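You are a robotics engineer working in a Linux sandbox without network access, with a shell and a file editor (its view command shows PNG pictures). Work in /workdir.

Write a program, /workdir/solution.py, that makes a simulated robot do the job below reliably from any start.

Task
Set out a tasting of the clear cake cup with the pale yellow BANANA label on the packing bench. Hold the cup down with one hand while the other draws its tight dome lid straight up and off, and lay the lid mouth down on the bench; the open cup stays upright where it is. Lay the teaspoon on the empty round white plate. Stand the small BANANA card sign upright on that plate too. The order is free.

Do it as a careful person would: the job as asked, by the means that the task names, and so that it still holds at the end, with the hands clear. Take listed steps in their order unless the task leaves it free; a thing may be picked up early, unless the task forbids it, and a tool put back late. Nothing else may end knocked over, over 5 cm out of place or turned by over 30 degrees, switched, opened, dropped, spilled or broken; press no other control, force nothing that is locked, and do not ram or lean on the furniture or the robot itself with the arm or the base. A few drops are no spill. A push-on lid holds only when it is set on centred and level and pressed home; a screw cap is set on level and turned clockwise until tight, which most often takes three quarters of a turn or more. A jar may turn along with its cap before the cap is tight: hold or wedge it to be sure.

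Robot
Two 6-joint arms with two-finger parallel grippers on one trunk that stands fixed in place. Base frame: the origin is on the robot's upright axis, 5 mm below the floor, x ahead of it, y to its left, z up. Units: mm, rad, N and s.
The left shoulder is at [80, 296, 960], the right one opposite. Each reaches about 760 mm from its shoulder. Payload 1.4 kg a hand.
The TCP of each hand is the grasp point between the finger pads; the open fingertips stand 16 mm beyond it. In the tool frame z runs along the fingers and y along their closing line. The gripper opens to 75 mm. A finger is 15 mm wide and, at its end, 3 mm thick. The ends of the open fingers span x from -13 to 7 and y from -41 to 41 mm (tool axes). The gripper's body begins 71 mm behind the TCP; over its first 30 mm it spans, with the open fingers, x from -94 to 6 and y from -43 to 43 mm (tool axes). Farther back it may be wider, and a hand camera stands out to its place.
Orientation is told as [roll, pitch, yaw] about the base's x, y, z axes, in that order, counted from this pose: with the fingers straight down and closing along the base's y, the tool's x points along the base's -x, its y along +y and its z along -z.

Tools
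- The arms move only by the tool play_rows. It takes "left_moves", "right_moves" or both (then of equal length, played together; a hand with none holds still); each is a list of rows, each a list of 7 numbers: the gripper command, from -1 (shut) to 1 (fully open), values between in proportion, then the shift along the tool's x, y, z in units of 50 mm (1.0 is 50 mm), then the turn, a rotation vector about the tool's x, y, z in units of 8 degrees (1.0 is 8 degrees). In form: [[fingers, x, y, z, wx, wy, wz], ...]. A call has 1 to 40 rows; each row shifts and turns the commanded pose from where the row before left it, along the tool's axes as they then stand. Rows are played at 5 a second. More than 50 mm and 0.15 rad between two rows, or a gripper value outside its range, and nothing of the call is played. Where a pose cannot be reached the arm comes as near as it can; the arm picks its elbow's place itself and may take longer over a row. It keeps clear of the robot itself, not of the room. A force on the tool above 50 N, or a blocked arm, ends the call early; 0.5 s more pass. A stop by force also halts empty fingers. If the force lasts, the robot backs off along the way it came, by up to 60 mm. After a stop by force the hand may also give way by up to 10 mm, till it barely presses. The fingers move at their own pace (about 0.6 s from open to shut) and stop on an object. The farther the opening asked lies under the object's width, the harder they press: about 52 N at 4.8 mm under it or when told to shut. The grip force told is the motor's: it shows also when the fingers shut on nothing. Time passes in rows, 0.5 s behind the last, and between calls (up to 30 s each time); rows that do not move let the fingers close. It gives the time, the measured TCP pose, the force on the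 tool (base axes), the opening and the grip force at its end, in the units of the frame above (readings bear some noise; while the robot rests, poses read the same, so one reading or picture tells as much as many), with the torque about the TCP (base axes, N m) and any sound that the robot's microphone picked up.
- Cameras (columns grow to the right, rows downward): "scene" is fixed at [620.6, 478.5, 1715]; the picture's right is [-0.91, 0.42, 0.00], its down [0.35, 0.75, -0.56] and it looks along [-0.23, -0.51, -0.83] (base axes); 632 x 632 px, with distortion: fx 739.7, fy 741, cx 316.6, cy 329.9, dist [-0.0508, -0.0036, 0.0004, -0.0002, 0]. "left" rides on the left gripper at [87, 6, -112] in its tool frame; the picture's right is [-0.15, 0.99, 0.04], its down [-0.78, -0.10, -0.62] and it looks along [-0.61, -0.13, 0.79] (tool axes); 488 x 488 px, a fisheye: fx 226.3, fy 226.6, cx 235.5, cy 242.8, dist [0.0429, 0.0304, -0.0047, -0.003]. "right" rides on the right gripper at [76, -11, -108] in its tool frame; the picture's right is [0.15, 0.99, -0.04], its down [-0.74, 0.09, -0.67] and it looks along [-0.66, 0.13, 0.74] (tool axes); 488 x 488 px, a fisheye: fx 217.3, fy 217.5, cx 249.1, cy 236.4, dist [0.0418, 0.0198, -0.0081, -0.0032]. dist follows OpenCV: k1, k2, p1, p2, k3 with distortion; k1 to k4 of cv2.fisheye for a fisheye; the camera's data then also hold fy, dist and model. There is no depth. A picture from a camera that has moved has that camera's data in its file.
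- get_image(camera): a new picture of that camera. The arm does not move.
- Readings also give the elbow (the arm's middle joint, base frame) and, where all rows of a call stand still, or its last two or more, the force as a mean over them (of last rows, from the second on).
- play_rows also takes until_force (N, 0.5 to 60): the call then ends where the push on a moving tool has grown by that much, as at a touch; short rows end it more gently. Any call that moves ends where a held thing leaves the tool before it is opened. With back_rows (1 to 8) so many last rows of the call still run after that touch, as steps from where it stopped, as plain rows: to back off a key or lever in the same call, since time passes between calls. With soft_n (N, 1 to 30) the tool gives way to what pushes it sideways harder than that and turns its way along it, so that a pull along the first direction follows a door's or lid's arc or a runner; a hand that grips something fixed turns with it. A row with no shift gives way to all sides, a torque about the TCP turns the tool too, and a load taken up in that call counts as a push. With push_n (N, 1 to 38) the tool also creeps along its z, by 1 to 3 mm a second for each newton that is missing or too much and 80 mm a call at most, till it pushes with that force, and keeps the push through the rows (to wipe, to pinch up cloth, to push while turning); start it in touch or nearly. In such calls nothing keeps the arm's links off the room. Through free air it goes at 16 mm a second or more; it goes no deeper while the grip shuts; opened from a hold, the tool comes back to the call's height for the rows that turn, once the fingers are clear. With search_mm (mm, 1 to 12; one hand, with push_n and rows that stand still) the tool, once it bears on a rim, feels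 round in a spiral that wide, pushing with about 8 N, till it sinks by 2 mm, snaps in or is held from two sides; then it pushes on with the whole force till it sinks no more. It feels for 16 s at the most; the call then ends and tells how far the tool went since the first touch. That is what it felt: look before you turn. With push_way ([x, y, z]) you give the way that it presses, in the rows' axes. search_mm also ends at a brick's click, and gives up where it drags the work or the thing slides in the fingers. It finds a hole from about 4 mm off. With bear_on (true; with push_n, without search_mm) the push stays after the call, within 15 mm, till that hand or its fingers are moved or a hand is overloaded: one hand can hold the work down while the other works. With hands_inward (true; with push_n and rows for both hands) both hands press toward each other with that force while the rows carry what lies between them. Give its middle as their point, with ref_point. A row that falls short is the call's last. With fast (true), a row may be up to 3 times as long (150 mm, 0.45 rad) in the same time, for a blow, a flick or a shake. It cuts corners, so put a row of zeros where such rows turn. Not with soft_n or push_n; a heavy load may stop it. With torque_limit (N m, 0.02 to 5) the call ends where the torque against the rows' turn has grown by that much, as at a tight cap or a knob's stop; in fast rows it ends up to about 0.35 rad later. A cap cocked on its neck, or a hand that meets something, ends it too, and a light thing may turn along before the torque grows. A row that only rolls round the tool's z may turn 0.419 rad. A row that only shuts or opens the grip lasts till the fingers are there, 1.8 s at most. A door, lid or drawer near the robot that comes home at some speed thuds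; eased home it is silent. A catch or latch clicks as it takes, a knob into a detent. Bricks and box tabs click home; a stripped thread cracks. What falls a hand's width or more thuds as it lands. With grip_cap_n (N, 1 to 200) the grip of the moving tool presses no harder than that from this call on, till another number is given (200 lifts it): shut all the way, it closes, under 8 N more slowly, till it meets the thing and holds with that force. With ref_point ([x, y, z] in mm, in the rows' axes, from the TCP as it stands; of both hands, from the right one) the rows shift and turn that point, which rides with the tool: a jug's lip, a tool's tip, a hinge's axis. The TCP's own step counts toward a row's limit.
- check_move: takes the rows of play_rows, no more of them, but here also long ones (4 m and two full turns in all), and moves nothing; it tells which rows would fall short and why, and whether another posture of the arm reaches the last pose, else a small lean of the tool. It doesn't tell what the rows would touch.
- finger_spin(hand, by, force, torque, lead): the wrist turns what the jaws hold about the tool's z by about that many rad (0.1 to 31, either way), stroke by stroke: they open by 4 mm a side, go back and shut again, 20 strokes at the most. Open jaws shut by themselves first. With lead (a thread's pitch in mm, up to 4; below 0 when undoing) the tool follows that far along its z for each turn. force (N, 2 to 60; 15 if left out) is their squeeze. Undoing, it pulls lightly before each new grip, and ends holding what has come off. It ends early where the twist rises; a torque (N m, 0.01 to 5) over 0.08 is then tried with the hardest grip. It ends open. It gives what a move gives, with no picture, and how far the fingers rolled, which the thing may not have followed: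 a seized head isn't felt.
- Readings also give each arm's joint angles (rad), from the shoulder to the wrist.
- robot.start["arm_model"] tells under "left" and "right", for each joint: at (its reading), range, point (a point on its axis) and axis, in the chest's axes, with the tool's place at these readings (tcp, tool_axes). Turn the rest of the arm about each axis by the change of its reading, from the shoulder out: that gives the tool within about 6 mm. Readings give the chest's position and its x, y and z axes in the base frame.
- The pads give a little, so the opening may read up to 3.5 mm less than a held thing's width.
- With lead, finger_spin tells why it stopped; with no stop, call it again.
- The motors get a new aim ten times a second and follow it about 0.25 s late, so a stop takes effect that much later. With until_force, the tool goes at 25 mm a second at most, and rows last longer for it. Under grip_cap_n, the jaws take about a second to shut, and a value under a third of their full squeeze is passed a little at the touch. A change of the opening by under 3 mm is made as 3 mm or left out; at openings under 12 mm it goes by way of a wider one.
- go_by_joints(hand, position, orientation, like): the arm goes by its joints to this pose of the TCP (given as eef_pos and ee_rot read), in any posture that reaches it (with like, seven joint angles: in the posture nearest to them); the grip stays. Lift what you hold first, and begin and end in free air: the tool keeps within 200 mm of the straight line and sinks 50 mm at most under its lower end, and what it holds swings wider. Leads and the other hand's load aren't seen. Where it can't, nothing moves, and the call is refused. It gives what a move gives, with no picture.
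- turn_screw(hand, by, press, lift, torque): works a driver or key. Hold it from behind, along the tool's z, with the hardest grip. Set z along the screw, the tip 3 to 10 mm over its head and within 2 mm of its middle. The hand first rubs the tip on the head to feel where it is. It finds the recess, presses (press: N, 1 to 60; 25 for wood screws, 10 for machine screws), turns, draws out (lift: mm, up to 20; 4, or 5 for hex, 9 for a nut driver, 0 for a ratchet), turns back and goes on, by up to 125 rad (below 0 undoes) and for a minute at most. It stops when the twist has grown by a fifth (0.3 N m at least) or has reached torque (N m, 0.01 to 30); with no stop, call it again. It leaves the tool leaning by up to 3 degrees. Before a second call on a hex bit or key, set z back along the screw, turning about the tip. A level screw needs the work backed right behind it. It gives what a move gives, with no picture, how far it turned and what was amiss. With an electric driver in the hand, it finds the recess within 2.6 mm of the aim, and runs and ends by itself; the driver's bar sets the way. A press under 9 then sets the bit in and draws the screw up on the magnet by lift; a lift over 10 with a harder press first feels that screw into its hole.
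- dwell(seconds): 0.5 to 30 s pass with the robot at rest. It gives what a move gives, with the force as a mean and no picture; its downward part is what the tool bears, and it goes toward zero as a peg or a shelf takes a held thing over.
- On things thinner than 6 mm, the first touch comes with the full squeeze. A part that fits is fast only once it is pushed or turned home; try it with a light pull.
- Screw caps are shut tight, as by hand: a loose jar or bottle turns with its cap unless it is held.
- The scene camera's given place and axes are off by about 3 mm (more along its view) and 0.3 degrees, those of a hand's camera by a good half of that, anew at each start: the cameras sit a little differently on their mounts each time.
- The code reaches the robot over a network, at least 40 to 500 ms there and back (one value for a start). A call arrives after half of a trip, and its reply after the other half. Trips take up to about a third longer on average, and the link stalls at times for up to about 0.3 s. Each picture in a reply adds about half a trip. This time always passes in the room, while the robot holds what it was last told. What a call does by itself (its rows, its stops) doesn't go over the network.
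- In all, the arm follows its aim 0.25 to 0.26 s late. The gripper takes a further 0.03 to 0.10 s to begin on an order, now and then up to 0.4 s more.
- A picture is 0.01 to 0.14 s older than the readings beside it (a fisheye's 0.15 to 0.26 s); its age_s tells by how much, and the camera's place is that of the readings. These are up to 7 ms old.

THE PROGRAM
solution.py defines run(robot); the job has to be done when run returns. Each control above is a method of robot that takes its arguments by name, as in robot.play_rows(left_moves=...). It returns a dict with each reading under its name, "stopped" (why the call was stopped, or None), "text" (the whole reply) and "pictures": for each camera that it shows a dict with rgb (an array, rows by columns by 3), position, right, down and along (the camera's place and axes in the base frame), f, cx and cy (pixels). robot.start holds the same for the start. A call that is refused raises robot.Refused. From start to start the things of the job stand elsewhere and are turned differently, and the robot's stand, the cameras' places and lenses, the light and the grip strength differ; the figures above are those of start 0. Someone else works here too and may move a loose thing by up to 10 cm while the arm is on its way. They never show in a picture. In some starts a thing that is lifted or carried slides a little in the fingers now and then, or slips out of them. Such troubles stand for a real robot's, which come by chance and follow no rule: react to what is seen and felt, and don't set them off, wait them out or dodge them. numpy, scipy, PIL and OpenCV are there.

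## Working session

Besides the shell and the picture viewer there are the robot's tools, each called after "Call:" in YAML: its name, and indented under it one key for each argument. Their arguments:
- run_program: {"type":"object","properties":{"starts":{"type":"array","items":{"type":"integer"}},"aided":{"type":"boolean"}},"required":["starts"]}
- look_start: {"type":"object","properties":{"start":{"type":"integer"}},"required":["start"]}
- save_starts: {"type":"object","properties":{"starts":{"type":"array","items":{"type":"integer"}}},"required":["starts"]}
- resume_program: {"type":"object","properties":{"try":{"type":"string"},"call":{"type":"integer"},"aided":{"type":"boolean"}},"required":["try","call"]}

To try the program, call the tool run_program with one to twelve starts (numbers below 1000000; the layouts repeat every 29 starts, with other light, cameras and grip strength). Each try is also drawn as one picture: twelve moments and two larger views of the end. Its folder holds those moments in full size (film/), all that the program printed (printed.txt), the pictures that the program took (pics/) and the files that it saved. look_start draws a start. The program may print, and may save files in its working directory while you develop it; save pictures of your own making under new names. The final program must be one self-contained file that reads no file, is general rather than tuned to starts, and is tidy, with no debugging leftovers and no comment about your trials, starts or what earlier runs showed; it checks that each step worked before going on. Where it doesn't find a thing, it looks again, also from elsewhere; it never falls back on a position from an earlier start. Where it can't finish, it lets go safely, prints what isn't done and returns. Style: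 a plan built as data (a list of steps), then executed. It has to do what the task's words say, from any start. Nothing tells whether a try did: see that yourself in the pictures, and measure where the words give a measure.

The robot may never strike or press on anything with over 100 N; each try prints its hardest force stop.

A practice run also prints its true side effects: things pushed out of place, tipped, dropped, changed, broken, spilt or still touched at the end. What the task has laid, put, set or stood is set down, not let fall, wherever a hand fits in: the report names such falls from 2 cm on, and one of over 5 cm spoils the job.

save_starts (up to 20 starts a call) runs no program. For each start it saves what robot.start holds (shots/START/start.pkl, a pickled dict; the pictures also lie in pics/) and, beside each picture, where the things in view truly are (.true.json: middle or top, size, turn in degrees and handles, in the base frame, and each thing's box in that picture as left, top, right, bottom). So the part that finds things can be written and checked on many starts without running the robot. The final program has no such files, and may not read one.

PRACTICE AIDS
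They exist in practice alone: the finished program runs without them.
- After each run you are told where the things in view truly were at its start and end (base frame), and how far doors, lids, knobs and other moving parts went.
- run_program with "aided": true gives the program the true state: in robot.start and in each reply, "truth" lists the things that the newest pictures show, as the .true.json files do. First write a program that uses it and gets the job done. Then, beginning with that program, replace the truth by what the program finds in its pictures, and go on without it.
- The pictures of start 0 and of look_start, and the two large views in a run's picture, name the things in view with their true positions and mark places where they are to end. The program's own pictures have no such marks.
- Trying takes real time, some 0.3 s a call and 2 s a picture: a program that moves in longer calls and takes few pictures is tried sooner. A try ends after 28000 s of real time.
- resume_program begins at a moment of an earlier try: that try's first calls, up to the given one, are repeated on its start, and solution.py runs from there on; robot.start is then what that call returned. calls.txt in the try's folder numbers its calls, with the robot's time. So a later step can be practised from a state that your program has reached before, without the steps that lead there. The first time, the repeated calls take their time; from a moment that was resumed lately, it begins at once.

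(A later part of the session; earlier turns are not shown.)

Call:
run_program:
  starts: [0,1,2,3,4,5,6,7,8,9,10,11]
  aided: true

```text
start 0: the program ran to its end; ended at 30 s after 23 calls; force stops 0; side effects: none; picture: runs/010_start0/film.png
truly, at the start (base frame, mm): banana cake cup middle [512.0, 226.0, 933.0], turned -97.0 degrees; teaspoon middle [501.0, 105.0, 912.0], turned 168.0 degrees; side plate middle [521.0, -50.0, 915.0], turned 94.0 degrees; banana sign middle [604.0, -238.0, 929.0], turned 22.0 degrees; small banana cake middle [512.0, 226.0, 939.0], turned -69.0 degrees; banana dome lid middle [512.0, 226.0, 979.0], turned -97.0 degrees; left bench cupboard door middle [390.0, 166.0, 515.0], turned to 0.0 degrees (shut 0.0, open 108.0); right bench cupboard door middle [436.0, -398.0, 515.0], turned to 0.0 degrees (shut 0.0, open 108.0); spare silk sunflower middle [746.0, -275.0, 955.0], turned 95.0 degrees; bud pot middle [743.0, -276.0, 931.0], turned 95.0 degrees
truly, at the end (base frame, mm): banana cake cup middle [512.0, 226.0, 933.0], turned -97.0 degrees; teaspoon middle [501.0, 105.0, 912.0], turned 168.0 degrees; side plate middle [521.0, -50.0, 915.0], turned 94.0 degrees; banana sign middle [604.0, -238.0, 929.0], turned 22.0 degrees; banana dome lid middle [512.0, 226.0, 979.0], turned -97.0 degrees; small banana cake middle [512.0, 226.0, 939.0], turned -69.0 degrees; spare silk sunflower middle [746.0, -275.0, 955.0], turned 95.0 degrees; microwave door middle [778.0, 320.0, 1046.0], turned to 0.0 degrees (shut 0.0, open 100.0); bud pot middle [743.0, -276.0, 931.0], turned 95.0 degrees
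truly, parts that move: left bench cupboard door turns from 0 (shut) to 108 (open) degrees: 0 at the start, 0 to 0 on the way, 0 at the end; right bench cupboard door turns from 0 (shut) to 108 (open) degrees: 0 at the start, 0 to 0 on the way, 0 at the end; microwave door turns from 0 (shut) to 100 (open) degrees: 0 at the start, 0 to 0 on the way, 0 at the end; microwave timer dial turns from 0 (shut) to 300 (open) degrees: 0 at the start, 0 to 0 on the way, 0 at the end; microwave power dial turns from 0 (shut) to 180 (open) degrees: 180 at the start, 180 to 180 on the way, 180 at the end
   ! 1 None [("left joints allow a turn about the tool's z of", [2.269, -1.92])]
   ! 2 None [("right joints allow a turn about the tool's z of", [2.094, -2.094])]
   ! 3 None [("left joints allow a turn about the tool's z of", [1.571, -2.618])]
   ! 4 None [("right joints allow a turn about the tool's z of", [2.618, -1.571])]
teaspoon True 180 75 0
   ! 8 None [("left joints allow a turn about the tool's z of", [2.269, -1.92])]
   ! 9 None [("left joints allow a turn about the tool's z of", [2.269, -1.92])]
   ! 10 None [("left joints allow a turn about the tool's z of", [2.269, -1.92])]
   ! 11 None [("left joints allow a turn about the tool's z of", [2.269, -1.92])]
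   ! 12 None [("left joints allow a turn about the tool's z of", [2.269, -1.745])]
4 (np.float64(0.6879597615623999), np.float64(0.3031537189233255))
plate 60 10.367929138170275
   ! 14 None [("left joints allow a turn about the tool's z of", [2.094, -2.094])]
   ! 16 None [("left joints allow a turn about the tool's z of", [1.571, -2.618])]
banana sign True 0 60 0
   ! 17 None [("right joints allow a turn about the tool's z of", [2.269, -1.745])]
   ! 18 None [("right joints allow a turn about the tool's z of", [2.269, -1.745])]
   ! 19 None [("right joints allow a turn about the tool's z of", [2.269, -1.745])]
2 (np.float64(0.7695903381991556), np.float64(0.24751180357517943))
plate 70 13.29908654129656
   ! 21 None [("right joints allow a turn about the tool's z of", [2.094, -2.094])]
   ! 23 None [("right joints allow a turn about the tool's z of", [2.618, -1.571])]

start 1: the program ran to its end; ended at 30 s after 21 calls; force stops 0; side effects: none; picture: runs/010_start1/film.png
truly, at the start (base frame, mm): banana cake cup middle [551.0, 293.0, 933.0], turned -76.0 degrees; teaspoon middle [458.0, 120.0, 912.0], turned 176.0 degrees; side plate middle [537.0, -34.0, 915.0], turned 12.0 degrees; banana sign middle [515.0, -254.0, 929.0], turned -121.0 degrees; small banana cake middle [551.0, 293.0, 939.0], turned -48.0 degrees; banana dome lid middle [551.0, 293.0, 979.0], turned -76.0 degrees; left bench cupboard door middle [419.0, 227.0, 515.0], turned to 0.0 degrees (shut 0.0, open 108.0); right bench cupboard door middle [472.0, -337.0, 515.0], turned to 0.0 degrees (shut 0.0, open 108.0); glass of glaze middle [696.0, 115.0, 947.0], turned 135.0 degrees
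truly, at the end (base frame, mm): banana cake cup middle [551.0, 293.0, 933.0], turned -76.0 degrees; teaspoon middle [458.0, 120.0, 912.0], turned 176.0 degrees; side plate middle [537.0, -34.0, 915.0], turned 12.0 degrees; banana sign middle [515.0, -254.0, 929.0], turned -121.0 degrees; banana dome lid middle [551.0, 293.0, 979.0], turned -76.0 degrees; small banana cake middle [551.0, 293.0, 939.0], turned -48.0 degrees; glass of glaze middle [696.0, 115.0, 947.0], turned 135.0 degrees; microwave door middle [804.0, 386.0, 1046.0], turned to 0.0 degrees (shut 0.0, open 100.0); spare silk sunflower middle [780.0, -210.0, 955.0], turned 95.0 degrees
truly, parts that move: left bench cupboard door turns from 0 (shut) to 108 (open) degrees: 0 at the start, 0 to 0 on the way, 0 at the end; right bench cupboard door turns from 0 (shut) to 108 (open) degrees: 0 at the start, 0 to 0 on the way, 0 at the end; microwave door turns from 0 (shut) to 100 (open) degrees: 0 at the start, 0 to 0 on the way, 0 at the end; microwave timer dial turns from 0 (shut) to 300 (open) degrees: 0 at the start, 0 to 0 on the way, 0 at the end; microwave power dial turns from 0 (shut) to 180 (open) degrees: 180 at the start, 180 to 180 on the way, 180 at the end
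   ! 1 None [("left joints allow a turn about the tool's z of", [2.094, -2.094])]
   ! 2 None [("right joints allow a turn about the tool's z of", [2.094, -2.094])]
   ! 3 None [("left joints allow a turn about the tool's z of", [1.571, -2.618])]
   ! 4 None [("right joints allow a turn about the tool's z of", [2.618, -1.571])]
teaspoon True 180 80 0
   ! 8 None [("left joints allow a turn about the tool's z of", [2.443, -1.745])]
   ! 9 None [("left joints allow a turn about the tool's z of", [2.443, -1.745])]
   ! 10 None [("left joints allow a turn about the tool's z of", [2.443, -1.745])]
2 (np.float64(0.5639307450130039), np.float64(0.16589580026501027))
plate 60 5.4352665053589195
   ! 12 None [("left joints allow a turn about the tool's z of", [2.094, -2.094])]
   ! 14 None [("left joints allow a turn about the tool's z of", [1.571, -2.618])]
banana sign True 180 70 0
   ! 15 None [("right joints allow a turn about the tool's z of", [3.142, -1.047])]
   ! 16 None [("right joints allow a turn about the tool's z of", [3.142, -1.047])]
   ! 17 None [("right joints allow a turn about the tool's z of", [3.142, -1.047])]
2 (np.float64(0.9367603557589282), np.float64(0.4524665571505153))
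plate 65 18.995046783034326
   ! 19 None [("right joints allow a turn about the tool's z of", [2.094, -2.094])]
   ! 21 None [("right joints allow a turn about the tool's z of", [2.618, -1.571])]

start 2: the program ran to its end; ended at 36 s after 24 calls; force stops 0; side effects: none; picture: runs/010_start2/film.png
truly, at the start (base frame, mm): banana cake cup middle [551.0, 234.0, 919.0], turned -87.0 degrees; teaspoon middle [553.0, 118.0, 898.0], turned 5.0 degrees; side plate middle [495.0, -54.0, 901.0], turned 11.0 degrees; banana sign middle [556.0, -291.0, 916.0], turned 32.0 degrees; small banana cake middle [551.0, 234.0, 925.0], turned -59.0 degrees; banana dome lid middle [551.0, 234.0, 966.0], turned -87.0 degrees; right bench cupboard door middle [405.0, -398.0, 501.0], turned to 0.0 degrees (shut 0.0, open 108.0); spare silk sunflower middle [725.0, -303.0, 942.0], turned 89.0 degrees; bud pot middle [722.0, -303.0, 917.0], turned 90.0 degrees; left bench cupboard door middle [410.0, 169.0, 501.0], turned to 0.0 degrees (shut 0.0, open 108.0); cream jug middle [683.0, -131.0, 941.0], turned 129.0 degrees; glass of glaze middle [661.0, 70.0, 934.0], turned 116.0 degrees
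truly, at the end (base frame, mm): banana cake cup middle [551.0, 234.0, 919.0], turned -87.0 degrees; teaspoon middle [553.0, 118.0, 898.0], turned 5.0 degrees; side plate middle [495.0, -54.0, 901.0], turned 11.0 degrees; banana sign middle [556.0, -291.0, 916.0], turned 32.0 degrees; banana dome lid middle [551.0, 234.0, 966.0], turned -87.0 degrees; small banana cake middle [551.0, 234.0, 925.0], turned -59.0 degrees; spare silk sunflower middle [725.0, -303.0, 942.0], turned 89.0 degrees; carrot dome lid middle [721.0, -478.0, 966.0], turned -66.0 degrees; bud pot middle [722.0, -303.0, 917.0], turned 90.0 degrees; cream jug middle [683.0, -131.0, 941.0], turned 129.0 degrees; small carrot cake middle [721.0, -478.0, 925.0], turned -139.0 degrees; carrot cake cup middle [721.0, -478.0, 919.0], turned -66.0 degrees; glass of glaze middle [661.0, 70.0, 934.0], turned 116.0 degrees; microwave door middle [810.0, 287.0, 1032.0], turned to 0.0 degrees (shut 0.0, open 100.0)
truly, parts that move: right bench cupboard door turns from 0 (shut) to 108 (open) degrees: 0 at the start, 0 to 0 on the way, 0 at the end; left bench cupboard door turns from 0 (shut) to 108 (open) degrees: 0 at the start, 0 to 0 on the way, 0 at the end; microwave door turns from 0 (shut) to 100 (open) degrees: 0 at the start, 0 to 0 on the way, 0 at the end; microwave timer dial turns from 0 (shut) to 300 (open) degrees: 0 at the start, 0 to 0 on the way, 0 at the end; microwave power dial turns from 0 (shut) to 180 (open) degrees: 180 at the start, 180 to 180 on the way, 180 at the end
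   ! 1 None [("left joints allow a turn about the tool's z of", [2.094, -2.094])]
   ! 2 None [("right joints allow a turn about the tool's z of", [2.094, -2.094])]
   ! 3 None [("left joints allow a turn about the tool's z of", [1.571, -2.618])]
   ! 4 None [("right joints allow a turn about the tool's z of", [2.618, -1.571])]
teaspoon True 0 70 0
   ! 8 None [("left joints allow a turn about the tool's z of", [2.618, -1.571])]
   ! 9 None [("left joints allow a turn about the tool's z of", [2.618, -1.571])]
   ! 10 None [("left joints allow a turn about the tool's z of", [2.618, -1.571])]
   ! 11 None [("left joints allow a turn about the tool's z of", [2.618, -1.571])]
   ! 12 None [("left joints allow a turn about the tool's z of", [2.618, -1.571])]
   ! 13 None [("left joints allow a turn about the tool's z of", [2.618, -1.571])]
5 (np.float64(8.420199134957889), np.float64(1.0671922483274632))
plate 65 12.424311678194822
   ! 15 None [("left joints allow a turn about the tool's z of", [2.094, -2.094])]
   ! 17 None [("left joints allow a turn about the tool's z of", [1.571, -2.618])]
banana sign True 0 70 0
   ! 18 None [("right joints allow a turn about the tool's z of", [2.618, -1.396])]
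   ! 19 None [("right joints allow a turn about the tool's z of", [2.618, -1.396])]
   ! 20 None [("right joints allow a turn about the tool's z of", [2.618, -1.396])]
2 (np.float64(0.7520855255142761), np.float64(0.18603243980265294))
plate 75 13.15352632291986
   ! 22 None [("right joints allow a turn about the tool's z of", [2.094, -2.094])]
   ! 24 None [("right joints allow a turn about the tool's z of", [2.618, -1.571])]

start 3: the program ran to its end; ended at 40 s after 23 calls; force stops 0; side effects: none; picture: runs/010_start3/film.png
truly, at the start (base frame, mm): banana cake cup middle [537.0, 323.0, 937.0], turned -76.0 degrees; teaspoon middle [521.0, 182.0, 916.0], turned -145.0 degrees; side plate middle [511.0, -54.0, 919.0], turned 92.0 degrees; banana sign middle [503.0, -332.0, 933.0], turned 92.0 degrees; small banana cake middle [537.0, 323.0, 943.0], turned -48.0 degrees; banana dome lid middle [537.0, 323.0, 983.0], turned -76.0 degrees; left bench cupboard door middle [414.0, 216.0, 519.0], turned to 0.0 degrees (shut 0.0, open 108.0); right bench cupboard door middle [455.0, -349.0, 519.0], turned to 0.0 degrees (shut 0.0, open 108.0); glass of glaze middle [670.0, 105.0, 951.0], turned 122.0 degrees
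truly, at the end (base frame, mm): banana cake cup middle [537.0, 323.0, 937.0], turned -76.0 degrees; teaspoon middle [496.0, 100.0, 916.0], turned -142.0 degrees; side plate middle [511.0, -54.0, 919.0], turned 92.0 degrees; banana sign middle [503.0, -332.0, 933.0], turned 92.0 degrees; banana dome lid middle [537.0, 323.0, 983.0], turned -76.0 degrees; small banana cake middle [537.0, 323.0, 943.0], turned -48.0 degrees; glass of glaze middle [670.0, 105.0, 951.0], turned 122.0 degrees; spare silk sunflower middle [766.0, -229.0, 960.0], turned 94.0 degrees; microwave door middle [804.0, 366.0, 1050.0], turned to 0.0 degrees (shut 0.0, open 100.0); carrot dome lid middle [789.0, -415.0, 983.0], turned -35.0 degrees; bud pot middle [763.0, -229.0, 935.0], turned 94.0 degrees
truly, parts that move: left bench cupboard door turns from 0 (shut) to 108 (open) degrees: 0 at the start, 0 to 0 on the way, 0 at the end; right bench cupboard door turns from 0 (shut) to 108 (open) degrees: 0 at the start, 0 to 0 on the way, 0 at the end; microwave door turns from 0 (shut) to 100 (open) degrees: 0 at the start, 0 to 0 on the way, 0 at the end; microwave timer dial turns from 0 (shut) to 300 (open) degrees: 0 at the start, 0 to 0 on the way, 0 at the end; microwave power dial turns from 0 (shut) to 180 (open) degrees: 180 at the start, 180 to 180 on the way, 180 at the end
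   ! 1 None [("left joints allow a turn about the tool's z of", [2.094, -2.094])]
   ! 2 None [("right joints allow a turn about the tool's z of", [2.094, -2.094])]
   ! 3 None [("left joints allow a turn about the tool's z of", [1.571, -2.618])]
   ! 4 None [("right joints allow a turn about the tool's z of", [2.618, -1.571])]
teaspoon True 180 75 0
   ! 8 None [("left joints allow a turn about the tool's z of", [0.349, -1.047])]
   ! 9 None [("left joints allow a turn about the tool's z of", [0.175, -1.047])]
1 (np.float64(0.8399405225612562), np.float64(0.24705067078274665))
plate 60 13.967070671354556
   ! 11 None [("left joints allow a turn about the tool's z of", [2.094, -2.094])]
   ! 13 None [("left joints allow a turn about the tool's z of", [1.571, -2.618])]
banana sign True 0 90 -10
   ! 14 None [("right joints allow a turn about the tool's z of", [3.84, -0.349])]
   ! 15 None [("right joints allow a turn about the tool's z of", [3.84, -0.349])]
   ! 16 None [("right joints allow a turn about the tool's z of", [3.84, -0.349])]
   ! 17 None [("right joints allow a turn about the tool's z of", [3.84, -0.349])]
   ! 18 None [("right joints allow a turn about the tool's z of", [3.84, -0.349])]
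   ! 19 None [("right joints allow a turn about the tool's z of", [3.84, -0.349])]
5 (np.float64(2.18364226193541), np.float64(0.7388559612258796))
plate 70 15.530472828658432
   ! 21 None [("right joints allow a turn about the tool's z of", [2.094, -2.094])]
   ! 23 None [("right joints allow a turn about the tool's z of", [2.618, -1.571])]

start 4: the program ran to its end; ended at 42 s after 27 calls; force stops 0; side effects: none; picture: runs/010_start4/film.png
truly, at the start (base frame, mm): banana cake cup middle [518.0, 263.0, 938.0], turned -79.0 degrees; teaspoon middle [569.0, 113.0, 917.0], turned -56.0 degrees; side plate middle [543.0, -49.0, 920.0], turned 102.0 degrees; banana sign middle [584.0, -225.0, 934.0], turned 15.0 degrees; small banana cake middle [518.0, 263.0, 944.0], turned -51.0 degrees; banana dome lid middle [518.0, 263.0, 985.0], turned -79.0 degrees; right bench cupboard door middle [431.0, -387.0, 520.0], turned to 0.0 degrees (shut 0.0, open 108.0); left bench cupboard door middle [407.0, 179.0, 520.0], turned to 0.0 degrees (shut 0.0, open 108.0); bud pot middle [743.0, -277.0, 936.0], turned 92.0 degrees; spare silk sunflower middle [745.0, -276.0, 961.0], turned 92.0 degrees
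truly, at the end (base frame, mm): banana cake cup middle [518.0, 263.0, 938.0], turned -79.0 degrees; teaspoon middle [569.0, 113.0, 917.0], turned -56.0 degrees; side plate middle [543.0, -49.0, 920.0], turned 102.0 degrees; banana sign middle [584.0, -225.0, 934.0], turned 15.0 degrees; banana dome lid middle [518.0, 263.0, 985.0], turned -79.0 degrees; small banana cake middle [518.0, 263.0, 944.0], turned -51.0 degrees; spare silk sunflower middle [745.0, -276.0, 961.0], turned 92.0 degrees; bud pot middle [743.0, -277.0, 936.0], turned 92.0 degrees; carrot dome lid middle [738.0, -486.0, 985.0], turned -34.0 degrees; microwave door middle [801.0, 317.0, 1051.0], turned to 0.0 degrees (shut 0.0, open 100.0); small carrot cake middle [738.0, -486.0, 944.0], turned -107.0 degrees; carrot cake cup middle [738.0, -486.0, 938.0], turned -34.0 degrees
truly, parts that move: right bench cupboard door turns from 0 (shut) to 108 (open) degrees: 0 at the start, 0 to 0 on the way, 0 at the end; left bench cupboard door turns from 0 (shut) to 108 (open) degrees: 0 at the start, 0 to 0 on the way, 0 at the end; microwave door turns from 0 (shut) to 100 (open) degrees: 0 at the start, 0 to 0 on the way, 0 at the end; microwave timer dial turns from 0 (shut) to 300 (open) degrees: 0 at the start, 0 to 0 on the way, 0 at the end; microwave power dial turns from 0 (shut) to 180 (open) degrees: 180 at the start, 180 to 180 on the way, 180 at the end
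   ! 1 None [("left joints allow a turn about the tool's z of", [2.094, -2.094])]
   ! 2 None [("right joints allow a turn about the tool's z of", [2.094, -2.094])]
   ! 3 None [("left joints allow a turn about the tool's z of", [1.571, -2.618])]
   ! 4 None [("right joints allow a turn about the tool's z of", [2.618, -1.571])]
teaspoon True 0 60 0
   ! 8 None [("left joints allow a turn about the tool's z of", [1.396, -2.793])]
   ! 9 None [("left joints allow a turn about the tool's z of", [1.396, -2.793])]
   ! 10 None [("left joints allow a turn about the tool's z of", [1.396, -2.793])]
   ! 11 None [("left joints allow a turn about the tool's z of", [1.396, -2.793])]
   ! 12 None [("left joints allow a turn about the tool's z of", [1.396, -2.793])]
   ! 13 None [("left joints allow a turn about the tool's z of", [1.396, -2.793])]
5 (np.float64(2.778686186665707), np.float64(0.6294374525597967))
plate 55 15.035516090372486
   ! 15 None [("left joints allow a turn about the tool's z of", [2.094, -2.094])]
   ! 17 None [("left joints allow a turn about the tool's z of", [1.571, -2.618])]
banana sign True 0 65 0
   ! 18 None [("right joints allow a turn about the tool's z of", [2.269, -1.92])]
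   ! 19 None [("right joints allow a turn about the tool's z of", [2.269, -1.92])]
   ! 20 None [("right joints allow a turn about the tool's z of", [2.269, -1.92])]
   ! 21 None [("right joints allow a turn about the tool's z of", [2.269, -1.92])]
   ! 22 None [("right joints allow a turn about the tool's z of", [2.269, -1.92])]
   ! 23 None [("right joints allow a turn about the tool's z of", [2.269, -1.92])]
5 (np.float64(4.129431885319777), np.float64(0.5449155182160007))
plate 65 18.07880627119541
   ! 25 None [("right joints allow a turn about the tool's z of", [2.094, -2.094])]
   ! 27 None [("right joints allow a turn about the tool's z of", [2.618, -1.571])]

start 5: the program ran to its end; ended at 42 s after 27 calls; force stops 0; side effects: none; picture: runs/010_start5/film.png
truly, at the start (base frame, mm): banana cake cup middle [563.0, 204.0, 929.0], turned -98.0 degrees; teaspoon middle [539.0, 33.0, 908.0], turned -4.0 degrees; side plate middle [484.0, -140.0, 911.0], turned 91.0 degrees; banana sign middle [544.0, -360.0, 926.0], turned -40.0 degrees; small banana cake middle [563.0, 204.0, 935.0], turned -70.0 degrees; banana dome lid middle [563.0, 204.0, 976.0], turned -98.0 degrees; cream jug middle [687.0, -193.0, 951.0], turned 134.0 degrees; right bench cupboard door middle [415.0, -450.0, 511.0], turned to 0.0 degrees (shut 0.0, open 108.0); bud pot middle [732.0, -357.0, 927.0], turned 89.0 degrees; spare silk sunflower middle [735.0, -357.0, 952.0], turned 89.0 degrees; left bench cupboard door middle [423.0, 117.0, 511.0], turned to 0.0 degrees (shut 0.0, open 108.0); carrot cake cup middle [688.0, -532.0, 929.0], turned -41.0 degrees; small carrot cake middle [688.0, -532.0, 935.0], turned -114.0 degrees
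truly, at the end (base frame, mm): banana cake cup middle [563.0, 204.0, 929.0], turned -98.0 degrees; teaspoon middle [539.0, 33.0, 908.0], turned -4.0 degrees; side plate middle [484.0, -140.0, 911.0], turned 91.0 degrees; banana sign middle [544.0, -360.0, 926.0], turned -40.0 degrees; banana dome lid middle [563.0, 204.0, 976.0], turned -98.0 degrees; small banana cake middle [563.0, 204.0, 935.0], turned -70.0 degrees; spare silk sunflower middle [735.0, -357.0, 952.0], turned 89.0 degrees; cream jug middle [687.0, -193.0, 951.0], turned 134.0 degrees; carrot dome lid middle [688.0, -532.0, 976.0], turned -41.0 degrees; bud pot middle [732.0, -357.0, 927.0], turned 89.0 degrees; small carrot cake middle [688.0, -532.0, 935.0], turned -114.0 degrees; carrot cake cup middle [688.0, -532.0, 929.0], turned -41.0 degrees
truly, parts that move: right bench cupboard door turns from 0 (shut) to 108 (open) degrees: 0 at the start, 0 to 0 on the way, 0 at the end; left bench cupboard door turns from 0 (shut) to 108 (open) degrees: 0 at the start, 0 to 0 on the way, 0 at the end; microwave timer dial turns from 0 (shut) to 300 (open) degrees: 0 at the start, 0 to 0 on the way, 0 at the end; microwave power dial turns from 0 (shut) to 180 (open) degrees: 180 at the start, 180 to 180 on the way, 180 at the end; microwave door turns from 0 (shut) to 100 (open) degrees: 0 at the start, 0 to 0 on the way, 0 at the end; stand mixer beater turns from 0 (shut) to 180 (open) degrees: 0 at the start, 0 to 0 on the way, 0 at the end
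   ! 1 None [("left joints allow a turn about the tool's z of", [2.094, -2.094])]
   ! 2 None [("right joints allow a turn about the tool's z of", [2.094, -2.094])]
   ! 3 None [("left joints allow a turn about the tool's z of", [1.571, -2.618])]
   ! 4 None [("right joints allow a turn about the tool's z of", [2.618, -1.571])]
teaspoon True 0 65 0
   ! 8 None [("left joints allow a turn about the tool's z of", [0.175, -1.571])]
   ! 9 None [("left joints allow a turn about the tool's z of", [0.175, -1.571])]
   ! 10 None [("left joints allow a turn about the tool's z of", [0.175, -1.571])]
   ! 11 None [("left joints allow a turn about the tool's z of", [0.175, -1.571])]
   ! 12 None [("left joints allow a turn about the tool's z of", [0.873, -1.571])]
   ! 13 None [("left joints allow a turn about the tool's z of", [0.349, -1.571])]
5 (np.float64(3.5571902234313844), np.float64(0.31926314296660124))
plate 50 25.94520491788282
   ! 15 None [("left joints allow a turn about the tool's z of", [2.094, -2.094])]
   ! 17 None [("left joints allow a turn about the tool's z of", [1.571, -2.618])]
banana sign True 0 70 0
   ! 18 None [("right joints allow a turn about the tool's z of", [1.396, -2.618])]
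   ! 19 None [("right joints allow a turn about the tool's z of", [1.396, -2.793])]
   ! 20 None [("right joints allow a turn about the tool's z of", [1.396, -2.618])]
   ! 21 None [("right joints allow a turn about the tool's z of", [1.396, -2.618])]
   ! 22 None [("right joints allow a turn about the tool's z of", [1.396, -2.618])]
   ! 23 None [("right joints allow a turn about the tool's z of", [1.396, -2.618])]
5 (np.float64(1.987785627149088), np.float64(0.39681960178718934))
plate 80 11.093130180734207
   ! 25 None [("right joints allow a turn about the tool's z of", [2.094, -2.094])]
   ! 27 None [("right joints allow a turn about the tool's z of", [2.618, -1.571])]

start 6: the program ran to its end; ended at 34 s after 27 calls; force stops 0; side effects: none; picture: runs/010_start6/film.png
truly, at the start (base frame, mm): banana cake cup middle [592.0, 240.0, 934.0], turned -69.0 degrees; teaspoon middle [525.0, 67.0, 913.0], turned -30.0 degrees; side plate middle [549.0, -160.0, 916.0], turned 89.0 degrees; banana sign middle [641.0, -328.0, 931.0], turned 128.0 degrees; small banana cake middle [592.0, 240.0, 940.0], turned -41.0 degrees; banana dome lid middle [592.0, 240.0, 981.0], turned -69.0 degrees; cream jug middle [747.0, -124.0, 956.0], turned 164.0 degrees; right bench cupboard door middle [529.0, -414.0, 516.0], turned to 0.0 degrees (shut 0.0, open 108.0); carrot cake cup middle [785.0, -490.0, 934.0], turned -132.0 degrees; small carrot cake middle [785.0, -490.0, 940.0], turned 155.0 degrees; bud pot middle [831.0, -279.0, 932.0], turned 97.0 degrees; spare silk sunflower middle [834.0, -278.0, 957.0], turned 97.0 degrees; left bench cupboard door middle [461.0, 148.0, 516.0], turned to 0.0 degrees (shut 0.0, open 108.0); carrot dome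 lid middle [785.0, -490.0, 981.0], turned -132.0 degrees
truly, at the end (base frame, mm): banana cake cup middle [592.0, 240.0, 934.0], turned -69.0 degrees; teaspoon middle [525.0, 67.0, 913.0], turned -30.0 degrees; side plate middle [549.0, -160.0, 916.0], turned 89.0 degrees; banana sign middle [641.0, -328.0, 931.0], turned 128.0 degrees; banana dome lid middle [592.0, 240.0, 981.0], turned -69.0 degrees; small banana cake middle [592.0, 240.0, 940.0], turned -41.0 degrees
truly, parts that move: right bench cupboard door turns from 0 (shut) to 108 (open) degrees: 0 at the start, 0 to 0 on the way, 0 at the end; left bench cupboard door turns from 0 (shut) to 108 (open) degrees: 0 at the start, 0 to 0 on the way, 0 at the end; microwave timer dial turns from 0 (shut) to 300 (open) degrees: 0 at the start, 0 to 0 on the way, 0 at the end; microwave power dial turns from 0 (shut) to 180 (open) degrees: 180 at the start, 180 to 180 on the way, 180 at the end; microwave door turns from 0 (shut) to 100 (open) degrees: 0 at the start, 0 to 0 on the way, 0 at the end; stand mixer beater turns from 0 (shut) to 180 (open) degrees: 0 at the start, 0 to 0 on the way, 0 at the end
   ! 1 None [("left joints allow a turn about the tool's z of", [2.094, -2.094])]
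   ! 2 None [("right joints allow a turn about the tool's z of", [2.094, -2.094])]
   ! 3 None [("left joints allow a turn about the tool's z of", [1.571, -2.618])]
   ! 4 None [("right joints allow a turn about the tool's z of", [2.618, -1.571])]
teaspoon True 0 70 0
   ! 8 None [("left joints allow a turn about the tool's z of", [1.92, -2.094])]
   ! 9 None [("left joints allow a turn about the tool's z of", [1.92, -2.094])]
   ! 10 None [("left joints allow a turn about the tool's z of", [1.92, -2.094])]
   ! 11 None [("left joints allow a turn about the tool's z of", [1.92, -2.094])]
   ! 12 None [("left joints allow a turn about the tool's z of", [1.92, -2.094])]
   ! 13 None [("left joints allow a turn about the tool's z of", [1.92, -2.094])]
5 (np.float64(3.4193481222808644), np.float64(0.23408758702707763))
plate 40 11.945000374921065
   ! 15 None [("left joints allow a turn about the tool's z of", [2.094, -2.094])]
   ! 17 None [("left joints allow a turn about the tool's z of", [1.571, -2.618])]
banana sign True 180 45 5
   ! 18 None [("right joints allow a turn about the tool's z of", [1.047, -0.524])]
   ! 19 None [("right joints allow a turn about the tool's z of", [1.047, -0.524])]
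   ! 20 None [("right joints allow a turn about the tool's z of", [1.047, -0.524])]
   ! 21 None [("right joints allow a turn about the tool's z of", [1.047, -0.698])]
   ! 22 None [("right joints allow a turn about the tool's z of", [1.047, -0.698])]
   ! 23 None [("right joints allow a turn about the tool's z of", [1.047, -0.524])]
5 (np.float64(4.597408524939098), np.float64(0.7402199272392757))
plate 75 4.353754629709925
   ! 25 None [("right joints allow a turn about the tool's z of", [2.094, -2.094])]
   ! 27 None [("right joints allow a turn about the tool's z of", [2.618, -1.571])]

start 7: the program ran to its end; ended at 27 s after 17 calls; force stops 0; side effects: none; picture: runs/010_start7/film.png
truly, at the start (base frame, mm): banana cake cup middle [511.0, 146.0, 938.0], turned -79.0 degrees; teaspoon middle [409.0, 35.0, 917.0], turned 135.0 degrees; side plate middle [460.0, -155.0, 920.0], turned 89.0 degrees; banana sign middle [514.0, -306.0, 935.0], turned -132.0 degrees; banana dome lid middle [511.0, 146.0, 984.0], turned -79.0 degrees; small banana cake middle [511.0, 146.0, 944.0], turned -51.0 degrees; carrot dome lid middle [595.0, -594.0, 984.0], turned -57.0 degrees; small carrot cake middle [595.0, -594.0, 944.0], turned -130.0 degrees; carrot cake cup middle [595.0, -594.0, 938.0], turned -57.0 degrees
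truly, at the end (base frame, mm): banana cake cup middle [511.0, 146.0, 938.0], turned -79.0 degrees; teaspoon middle [409.0, 35.0, 917.0], turned 135.0 degrees; side plate middle [460.0, -155.0, 920.0], turned 89.0 degrees; banana sign middle [514.0, -306.0, 935.0], turned -132.0 degrees; banana dome lid middle [511.0, 146.0, 984.0], turned -79.0 degrees; small banana cake middle [511.0, 146.0, 944.0], turned -51.0 degrees; spare silk sunflower middle [682.0, -376.0, 960.0], turned 89.0 degrees; cream jug middle [648.0, -198.0, 960.0], turned -138.0 degrees; bud pot middle [679.0, -376.0, 936.0], turned 89.0 degrees; carrot dome lid middle [595.0, -594.0, 984.0], turned -57.0 degrees; small carrot cake middle [595.0, -594.0, 944.0], turned -130.0 degrees; carrot cake cup middle [595.0, -594.0, 938.0], turned -57.0 degrees; microwave door middle [768.0, 214.0, 1051.0], turned to 0.0 degrees (shut 0.0, open 100.0); glass of glaze middle [668.0, -82.0, 952.0], turned 67.0 degrees
truly, parts that move: microwave door turns from 0 (shut) to 100 (open) degrees: 0 at the start, 0 to 0 on the way, 0 at the end; microwave timer dial turns from 0 (shut) to 300 (open) degrees: 0 at the start, 0 to 0 on the way, 0 at the end; microwave power dial turns from 0 (shut) to 180 (open) degrees: 180 at the start, 180 to 180 on the way, 180 at the end; stand mixer beater turns from 0 (shut) to 180 (open) degrees: 0 at the start, 0 to 0 on the way, 0 at the end
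   ! 1 None [("left joints allow a turn about the tool's z of", [1.571, -2.618])]
   ! 2 None [("right joints allow a turn about the tool's z of", [2.618, -1.571])]
teaspoon True 180 80 0
   ! 6 None [("left joints allow a turn about the tool's z of", [1.92, -2.269])]
   ! 7 None [("left joints allow a turn about the tool's z of", [1.92, -2.269])]
1 (np.float64(0.2762102530339886), np.float64(0.15520480465757563))
plate 50 26.305008019599278
   ! 9 None [("left joints allow a turn about the tool's z of", [2.094, -2.094])]
   ! 11 None [("left joints allow a turn about the tool's z of", [1.571, -2.618])]
banana sign True 180 70 0
   ! 12 None [("right joints allow a turn about the tool's z of", [2.967, -1.047])]
   ! 13 None [("right joints allow a turn about the tool's z of", [2.967, -1.047])]
1 (np.float64(0.4052821031775446), np.float64(0.27407406321439876))
plate 80 13.296010137198678
   ! 15 None [("right joints allow a turn about the tool's z of", [2.094, -2.094])]
   ! 17 None [("right joints allow a turn about the tool's z of", [2.618, -1.571])]

start 8: the program ran to its end; ended at 41 s after 22 calls; force stops 0; side effects: none; picture: runs/010_start8/film.png
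truly, at the start (base frame, mm): banana cake cup middle [532.0, 207.0, 936.0], turned -109.0 degrees; teaspoon middle [402.0, 137.0, 915.0], turned 81.0 degrees; side plate middle [433.0, -55.0, 918.0], turned 9.0 degrees; banana sign middle [465.0, -252.0, 933.0], turned 133.0 degrees; small banana cake middle [532.0, 207.0, 942.0], turned -81.0 degrees; banana dome lid middle [532.0, 207.0, 982.0], turned -109.0 degrees; right bench cupboard door middle [390.0, -414.0, 518.0], turned to 0.0 degrees (shut 0.0, open 108.0); bud pot middle [706.0, -319.0, 934.0], turned 90.0 degrees; spare silk sunflower middle [709.0, -318.0, 958.0], turned 90.0 degrees; left bench cupboard door middle [393.0, 152.0, 518.0], turned to 0.0 degrees (shut 0.0, open 108.0); cream jug middle [678.0, -148.0, 958.0], turned 145.0 degrees; carrot cake cup middle [671.0, -523.0, 936.0], turned -39.0 degrees; small carrot cake middle [671.0, -523.0, 942.0], turned -112.0 degrees; carrot dome lid middle [671.0, -523.0, 982.0], turned -39.0 degrees
truly, at the end (base frame, mm): banana cake cup middle [532.0, 207.0, 936.0], turned -109.0 degrees; teaspoon middle [402.0, 137.0, 915.0], turned 81.0 degrees; side plate middle [433.0, -55.0, 918.0], turned 9.0 degrees; banana sign middle [411.0, -321.0, 933.0], turned 134.0 degrees; banana dome lid middle [532.0, 207.0, 982.0], turned -109.0 degrees; small banana cake middle [532.0, 207.0, 942.0], turned -81.0 degrees; spare silk sunflower middle [709.0, -318.0, 958.0], turned 90.0 degrees; carrot dome lid middle [671.0, -523.0, 982.0], turned -39.0 degrees; bud pot middle [706.0, -319.0, 934.0], turned 90.0 degrees; cream jug middle [678.0, -148.0, 958.0], turned 145.0 degrees; small carrot cake middle [671.0, -523.0, 942.0], turned -112.0 degrees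; carrot cake cup middle [671.0, -523.0, 936.0], turned -39.0 degrees; microwave door middle [792.0, 272.0, 1049.0], turned to 0.0 degrees (shut 0.0, open 100.0)
truly, parts that move: right bench cupboard door turns from 0 (shut) to 108 (open) degrees: 0 at the start, 0 to 0 on the way, 0 at the end; left bench cupboard door turns from 0 (shut) to 108 (open) degrees: 0 at the start, 0 to 0 on the way, 0 at the end; microwave door turns from 0 (shut) to 100 (open) degrees: 0 at the start, 0 to 0 on the way, 0 at the end; microwave timer dial turns from 0 (shut) to 300 (open) degrees: 0 at the start, 0 to 0 on the way, 0 at the end; microwave power dial turns from 0 (shut) to 180 (open) degrees: 180 at the start, 180 to 180 on the way, 180 at the end; stand mixer beater turns from 0 (shut) to 180 (open) degrees: 0 at the start, 0 to 0 on the way, 0 at the end
   ! 1 None [("left joints allow a turn about the tool's z of", [2.094, -2.094])]
   ! 2 None [("right joints allow a turn about the tool's z of", [2.094, -2.094])]
   ! 3 None [("left joints allow a turn about the tool's z of", [1.571, -2.618])]
   ! 4 None [("right joints allow a turn about the tool's z of", [2.618, -1.571])]
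teaspoon True 0 90 0
   ! 8 None [("left joints allow a turn about the tool's z of", [4.014, -0.175])]
   ! 9 None [("left joints allow a turn about the tool's z of", [4.014, -0.175])]
   ! 10 None [("left joints allow a turn about the tool's z of", [4.014, -0.175])]
   ! 11 None [("left joints allow a turn about the tool's z of", [4.014, -0.175])]
   ! 12 None [("left joints allow a turn about the tool's z of", [4.014, -0.175])]
4 (np.float64(0.8185352771872227), np.float64(0.2436438947124744))
plate 70 15.491552094438006
   ! 14 None [("left joints allow a turn about the tool's z of", [2.094, -2.094])]
   ! 16 None [("left joints allow a turn about the tool's z of", [1.571, -2.618])]
banana sign True 180 80 0
   ! 17 None [("right joints allow a turn about the tool's z of", [1.047, -3.142])]
   ! 18 None [("right joints allow a turn about the tool's z of", [1.047, -3.142])]
1 (np.float64(0.926582009620491), np.float64(0.3275264536935133))
plate 80 10.544365179403698
   ! 20 None [("right joints allow a turn about the tool's z of", [2.094, -2.094])]
   ! 22 None [("right joints allow a turn about the tool's z of", [2.618, -1.571])]

start 9: the program ran to its end; ended at 37 s after 27 calls; force stops 0; side effects: none; picture: runs/010_start9/film.png
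truly, at the start (base frame, mm): banana cake cup middle [628.0, 318.0, 927.0], turned -91.0 degrees; teaspoon middle [597.0, 178.0, 906.0], turned 19.0 degrees; side plate middle [547.0, -65.0, 909.0], turned 74.0 degrees; banana sign middle [514.0, -249.0, 924.0], turned -85.0 degrees; small banana cake middle [628.0, 318.0, 933.0], turned -63.0 degrees; banana dome lid middle [628.0, 318.0, 974.0], turned -91.0 degrees; right bench cupboard door middle [502.0, -308.0, 509.0], turned to 0.0 degrees (shut 0.0, open 108.0); left bench cupboard door middle [503.0, 259.0, 509.0], turned to 0.0 degrees (shut 0.0, open 108.0); carrot cake cup middle [772.0, -457.0, 927.0], turned -33.0 degrees; small carrot cake middle [772.0, -457.0, 933.0], turned -106.0 degrees; glass of glaze middle [773.0, 142.0, 942.0], turned 88.0 degrees; carrot dome lid middle [772.0, -457.0, 974.0], turned -33.0 degrees; spare silk sunflower middle [821.0, -211.0, 950.0], turned 90.0 degrees; bud pot middle [818.0, -211.0, 925.0], turned 90.0 degrees
truly, at the end (base frame, mm): banana cake cup middle [628.0, 318.0, 927.0], turned -91.0 degrees; teaspoon middle [597.0, 178.0, 906.0], turned 19.0 degrees; side plate middle [547.0, -65.0, 909.0], turned 74.0 degrees; banana sign middle [514.0, -249.0, 924.0], turned -85.0 degrees; banana dome lid middle [628.0, 318.0, 974.0], turned -91.0 degrees; small banana cake middle [628.0, 318.0, 933.0], turned -63.0 degrees; carrot dome lid middle [772.0, -457.0, 974.0], turned -33.0 degrees
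truly, parts that move: right bench cupboard door turns from 0 (shut) to 108 (open) degrees: 0 at the start, 0 to 0 on the way, 0 at the end; left bench cupboard door turns from 0 (shut) to 108 (open) degrees: 0 at the start, 0 to 0 on the way, 0 at the end; microwave timer dial turns from 0 (shut) to 300 (open) degrees: 0 at the start, 0 to 0 on the way, 0 at the end; microwave power dial turns from 0 (shut) to 180 (open) degrees: 180 at the start, 180 to 180 on the way, 180 at the end; microwave door turns from 0 (shut) to 100 (open) degrees: 0 at the start, 0 to 0 on the way, 0 at the end
   ! 1 None [("left joints allow a turn about the tool's z of", [0.0, 0.0])]
   ! 2 None [("right joints allow a turn about the tool's z of", [2.094, -2.094])]
   ! 3 None [("left joints allow a turn about the tool's z of", [1.571, -2.618])]
   ! 4 None [("right joints allow a turn about the tool's z of", [2.618, -1.571])]
teaspoon True 0 60 0
   ! 8 None [("left joints allow a turn about the tool's z of", [2.618, -1.396])]
   ! 9 None [("left joints allow a turn about the tool's z of", [2.618, -1.396])]
   ! 10 None [("left joints allow a turn about the tool's z of", [2.618, -1.396])]
   ! 11 None [("left joints allow a turn about the tool's z of", [2.618, -1.396])]
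   ! 12 None [("left joints allow a turn about the tool's z of", [2.618, -1.396])]
   ! 13 None [("left joints allow a turn about the tool's z of", [2.618, -1.396])]
5 (np.float64(2.765255477164246), np.float64(0.28246134746625706))
plate 55 6.723622674871672
   ! 15 None [("left joints allow a turn about the tool's z of", [2.094, -2.094])]
   ! 17 None [("left joints allow a turn about the tool's z of", [1.571, -2.618])]
banana sign True 0 90 10
   ! 18 None [("right joints allow a turn about the tool's z of", [0.524, -3.665])]
   ! 19 None [("right joints allow a turn about the tool's z of", [0.524, -1.222])]
   ! 20 None [("right joints allow a turn about the tool's z of", [0.524, -3.665])]
   ! 21 None [("right joints allow a turn about the tool's z of", [0.524, -3.665])]
   ! 22 None [("right joints allow a turn about the tool's z of", [0.524, -1.396])]
   ! 23 None [("right joints allow a turn about the tool's z of", [0.524, -3.665])]
5 (np.float64(0.5415298854917662), np.float64(0.16719831531886253))
plate 65 23.16966960448722
   ! 25 None [("right joints allow a turn about the tool's z of", [2.094, -2.094])]
   ! 27 None [("right joints allow a turn about the tool's z of", [2.618, -1.571])]

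start 10: the program ran to its end; ended at 46 s after 23 calls; force stops 0; side effects: none; picture: runs/010_start10/film.png
truly, at the start (base frame, mm): banana cake cup middle [530.0, 148.0, 929.0], turned -81.0 degrees; teaspoon middle [442.0, 79.0, 908.0], turned 84.0 degrees; side plate middle [515.0, -150.0, 911.0], turned -45.0 degrees; banana sign middle [538.0, -318.0, 926.0], turned -108.0 degrees; small banana cake middle [530.0, 148.0, 935.0], turned -53.0 degrees; banana dome lid middle [530.0, 148.0, 976.0], turned -81.0 degrees; cream jug middle [700.0, -248.0, 951.0], turned 178.0 degrees; right bench cupboard door middle [433.0, -496.0, 511.0], turned to 0.0 degrees (shut 0.0, open 108.0)
truly, at the end (base frame, mm): banana cake cup middle [530.0, 148.0, 929.0], turned -81.0 degrees; teaspoon middle [442.0, 79.0, 908.0], turned 84.0 degrees; side plate middle [515.0, -150.0, 911.0], turned -45.0 degrees; banana sign middle [538.0, -318.0, 926.0], turned -108.0 degrees; banana dome lid middle [530.0, 148.0, 976.0], turned -81.0 degrees; small banana cake middle [530.0, 148.0, 935.0], turned -53.0 degrees; cream jug middle [700.0, -248.0, 951.0], turned 178.0 degrees; spare silk sunflower middle [749.0, -389.0, 952.0], turned 92.0 degrees; bud pot middle [746.0, -389.0, 927.0], turned 92.0 degrees; carrot dome lid middle [681.0, -618.0, 976.0], turned -85.0 degrees
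truly, parts that move: right bench cupboard door turns from 0 (shut) to 108 (open) degrees: 0 at the start, 0 to 0 on the way, 0 at the end; microwave timer dial turns from 0 (shut) to 300 (open) degrees: 0 at the start, 0 to 0 on the way, 0 at the end; microwave power dial turns from 0 (shut) to 180 (open) degrees: 180 at the start, 180 to 180 on the way, 180 at the end; microwave door turns from 0 (shut) to 100 (open) degrees: 0 at the start, 0 to 0 on the way, 0 at the end
   ! 1 None [("left joints allow a turn about the tool's z of", [2.094, -2.094])]
   ! 2 None [("right joints allow a turn about the tool's z of", [2.094, -2.094])]
   ! 3 None [("left joints allow a turn about the tool's z of", [1.571, -2.618])]
   ! 4 None [("right joints allow a turn about the tool's z of", [2.618, -1.571])]
teaspoon True 0 90 0
   ! 8 None [("left joints allow a turn about the tool's z of", [0.524, 0.0])]
   ! 9 None [("left joints allow a turn about the tool's z of", [0.524, 0.0])]
   ! 10 None [("left joints allow a turn about the tool's z of", [0.524, 0.0])]
   ! 11 None [("left joints allow a turn about the tool's z of", [0.524, 0.0])]
   ! 12 None [("left joints allow a turn about the tool's z of", [0.524, 0.0])]
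   ! 13 None [("left joints allow a turn about the tool's z of", [0.524, 0.0])]
5 (np.float64(2.531797780234413), np.float64(0.19604256831384548))
plate 45 22.09231889048385
   ! 15 None [("left joints allow a turn about the tool's z of", [2.094, -2.094])]
   ! 17 None [("left joints allow a turn about the tool's z of", [1.571, -2.618])]
banana sign True 0 90 10
   ! 18 None [("right joints allow a turn about the tool's z of", [0.175, -0.698])]
   ! 19 None [("right joints allow a turn about the tool's z of", [0.175, -0.698])]
1 (np.float64(0.3536591977970357), np.float64(0.11770189539094487))
plate 80 4.553707903421412
   ! 21 None [("right joints allow a turn about the tool's z of", [2.094, -2.094])]
   ! 23 None [("right joints allow a turn about the tool's z of", [2.618, -1.571])]

start 11: the program ran to its end; ended at 34 s after 23 calls; force stops 0; side effects: none; picture: runs/010_start11/film.png
truly, at the start (base frame, mm): banana cake cup middle [547.0, 204.0, 930.0], turned -87.0 degrees; teaspoon middle [413.0, 108.0, 909.0], turned 101.0 degrees; side plate middle [475.0, -241.0, 912.0], turned -102.0 degrees; banana sign middle [550.0, -412.0, 926.0], turned -176.0 degrees; small banana cake middle [547.0, 204.0, 936.0], turned -59.0 degrees; banana dome lid middle [547.0, 204.0, 976.0], turned -87.0 degrees; cream jug middle [655.0, -145.0, 952.0], turned -171.0 degrees; right bench cupboard door middle [436.0, -453.0, 512.0], turned to 0.0 degrees (shut 0.0, open 108.0); left bench cupboard door middle [411.0, 113.0, 512.0], turned to 0.0 degrees (shut 0.0, open 108.0); bud pot middle [747.0, -342.0, 928.0], turned 93.0 degrees; spare silk sunflower middle [750.0, -341.0, 952.0], turned 92.0 degrees
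truly, at the end (base frame, mm): banana cake cup middle [547.0, 204.0, 930.0], turned -87.0 degrees; teaspoon middle [471.0, 53.0, 909.0], turned 101.0 degrees; side plate middle [475.0, -241.0, 912.0], turned -102.0 degrees; banana sign middle [550.0, -412.0, 926.0], turned -176.0 degrees; banana dome lid middle [547.0, 204.0, 976.0], turned -87.0 degrees; small banana cake middle [547.0, 204.0, 936.0], turned -59.0 degrees; cream jug middle [655.0, -145.0, 952.0], turned -171.0 degrees; spare silk sunflower middle [750.0, -341.0, 952.0], turned 92.0 degrees; bud pot middle [747.0, -342.0, 928.0], turned 93.0 degrees; microwave door middle [804.0, 253.0, 1043.0], turned to 0.0 degrees (shut 0.0, open 100.0)
truly, parts that move: right bench cupboard door turns from 0 (shut) to 108 (open) degrees: 0 at the start, 0 to 0 on the way, 0 at the end; left bench cupboard door turns from 0 (shut) to 108 (open) degrees: 0 at the start, 0 to 0 on the way, 0 at the end; microwave door turns from 0 (shut) to 100 (open) degrees: 0 at the start, 0 to 0 on the way, 0 at the end; microwave timer dial turns from 0 (shut) to 300 (open) degrees: 0 at the start, 0 to 0 on the way, 0 at the end; microwave power dial turns from 0 (shut) to 180 (open) degrees: 180 at the start, 180 to 180 on the way, 180 at the end
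   ! 1 None [("left joints allow a turn about the tool's z of", [2.094, -2.094])]
   ! 2 None [("right joints allow a turn about the tool's z of", [2.094, -2.094])]
   ! 3 None [("left joints allow a turn about the tool's z of", [1.571, -2.618])]
   ! 4 None [("right joints allow a turn about the tool's z of", [2.618, -1.571])]
teaspoon True 180 85 0
   ! 8 None [("left joints allow a turn about the tool's z of", [1.222, -2.967])]
   ! 9 None [("left joints allow a turn about the tool's z of", [1.222, -2.967])]
   ! 10 None [("left joints allow a turn about the tool's z of", [1.222, -2.967])]
2 (np.float64(0.8220636473675371), np.float64(0.33410170262299904))
plate 35 23.844467756218638
   ! 12 None [("left joints allow a turn about the tool's z of", [2.094, -2.094])]
   ! 14 None [("left joints allow a turn about the tool's z of", [1.571, -2.618])]
banana sign True 180 70 0
   ! 15 None [("right joints allow a turn about the tool's z of", [2.443, -1.745])]
   ! 16 None [("right joints allow a turn about the tool's z of", [2.443, -1.745])]
   ! 17 None [("right joints allow a turn about the tool's z of", [2.443, -1.745])]
   ! 18 None [("right joints allow a turn about the tool's z of", [2.443, -1.745])]
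   ! 19 None [("right joints allow a turn about the tool's z of", [2.443, -1.745])]
4 (np.float64(0.7158369438542633), np.float64(0.10395548318789434))
plate 80 16.03819288177921
   ! 21 None [("right joints allow a turn about the tool's z of", [2.094, -2.094])]
   ! 23 None [("right joints allow a turn about the tool's z of", [2.618, -1.571])]
```

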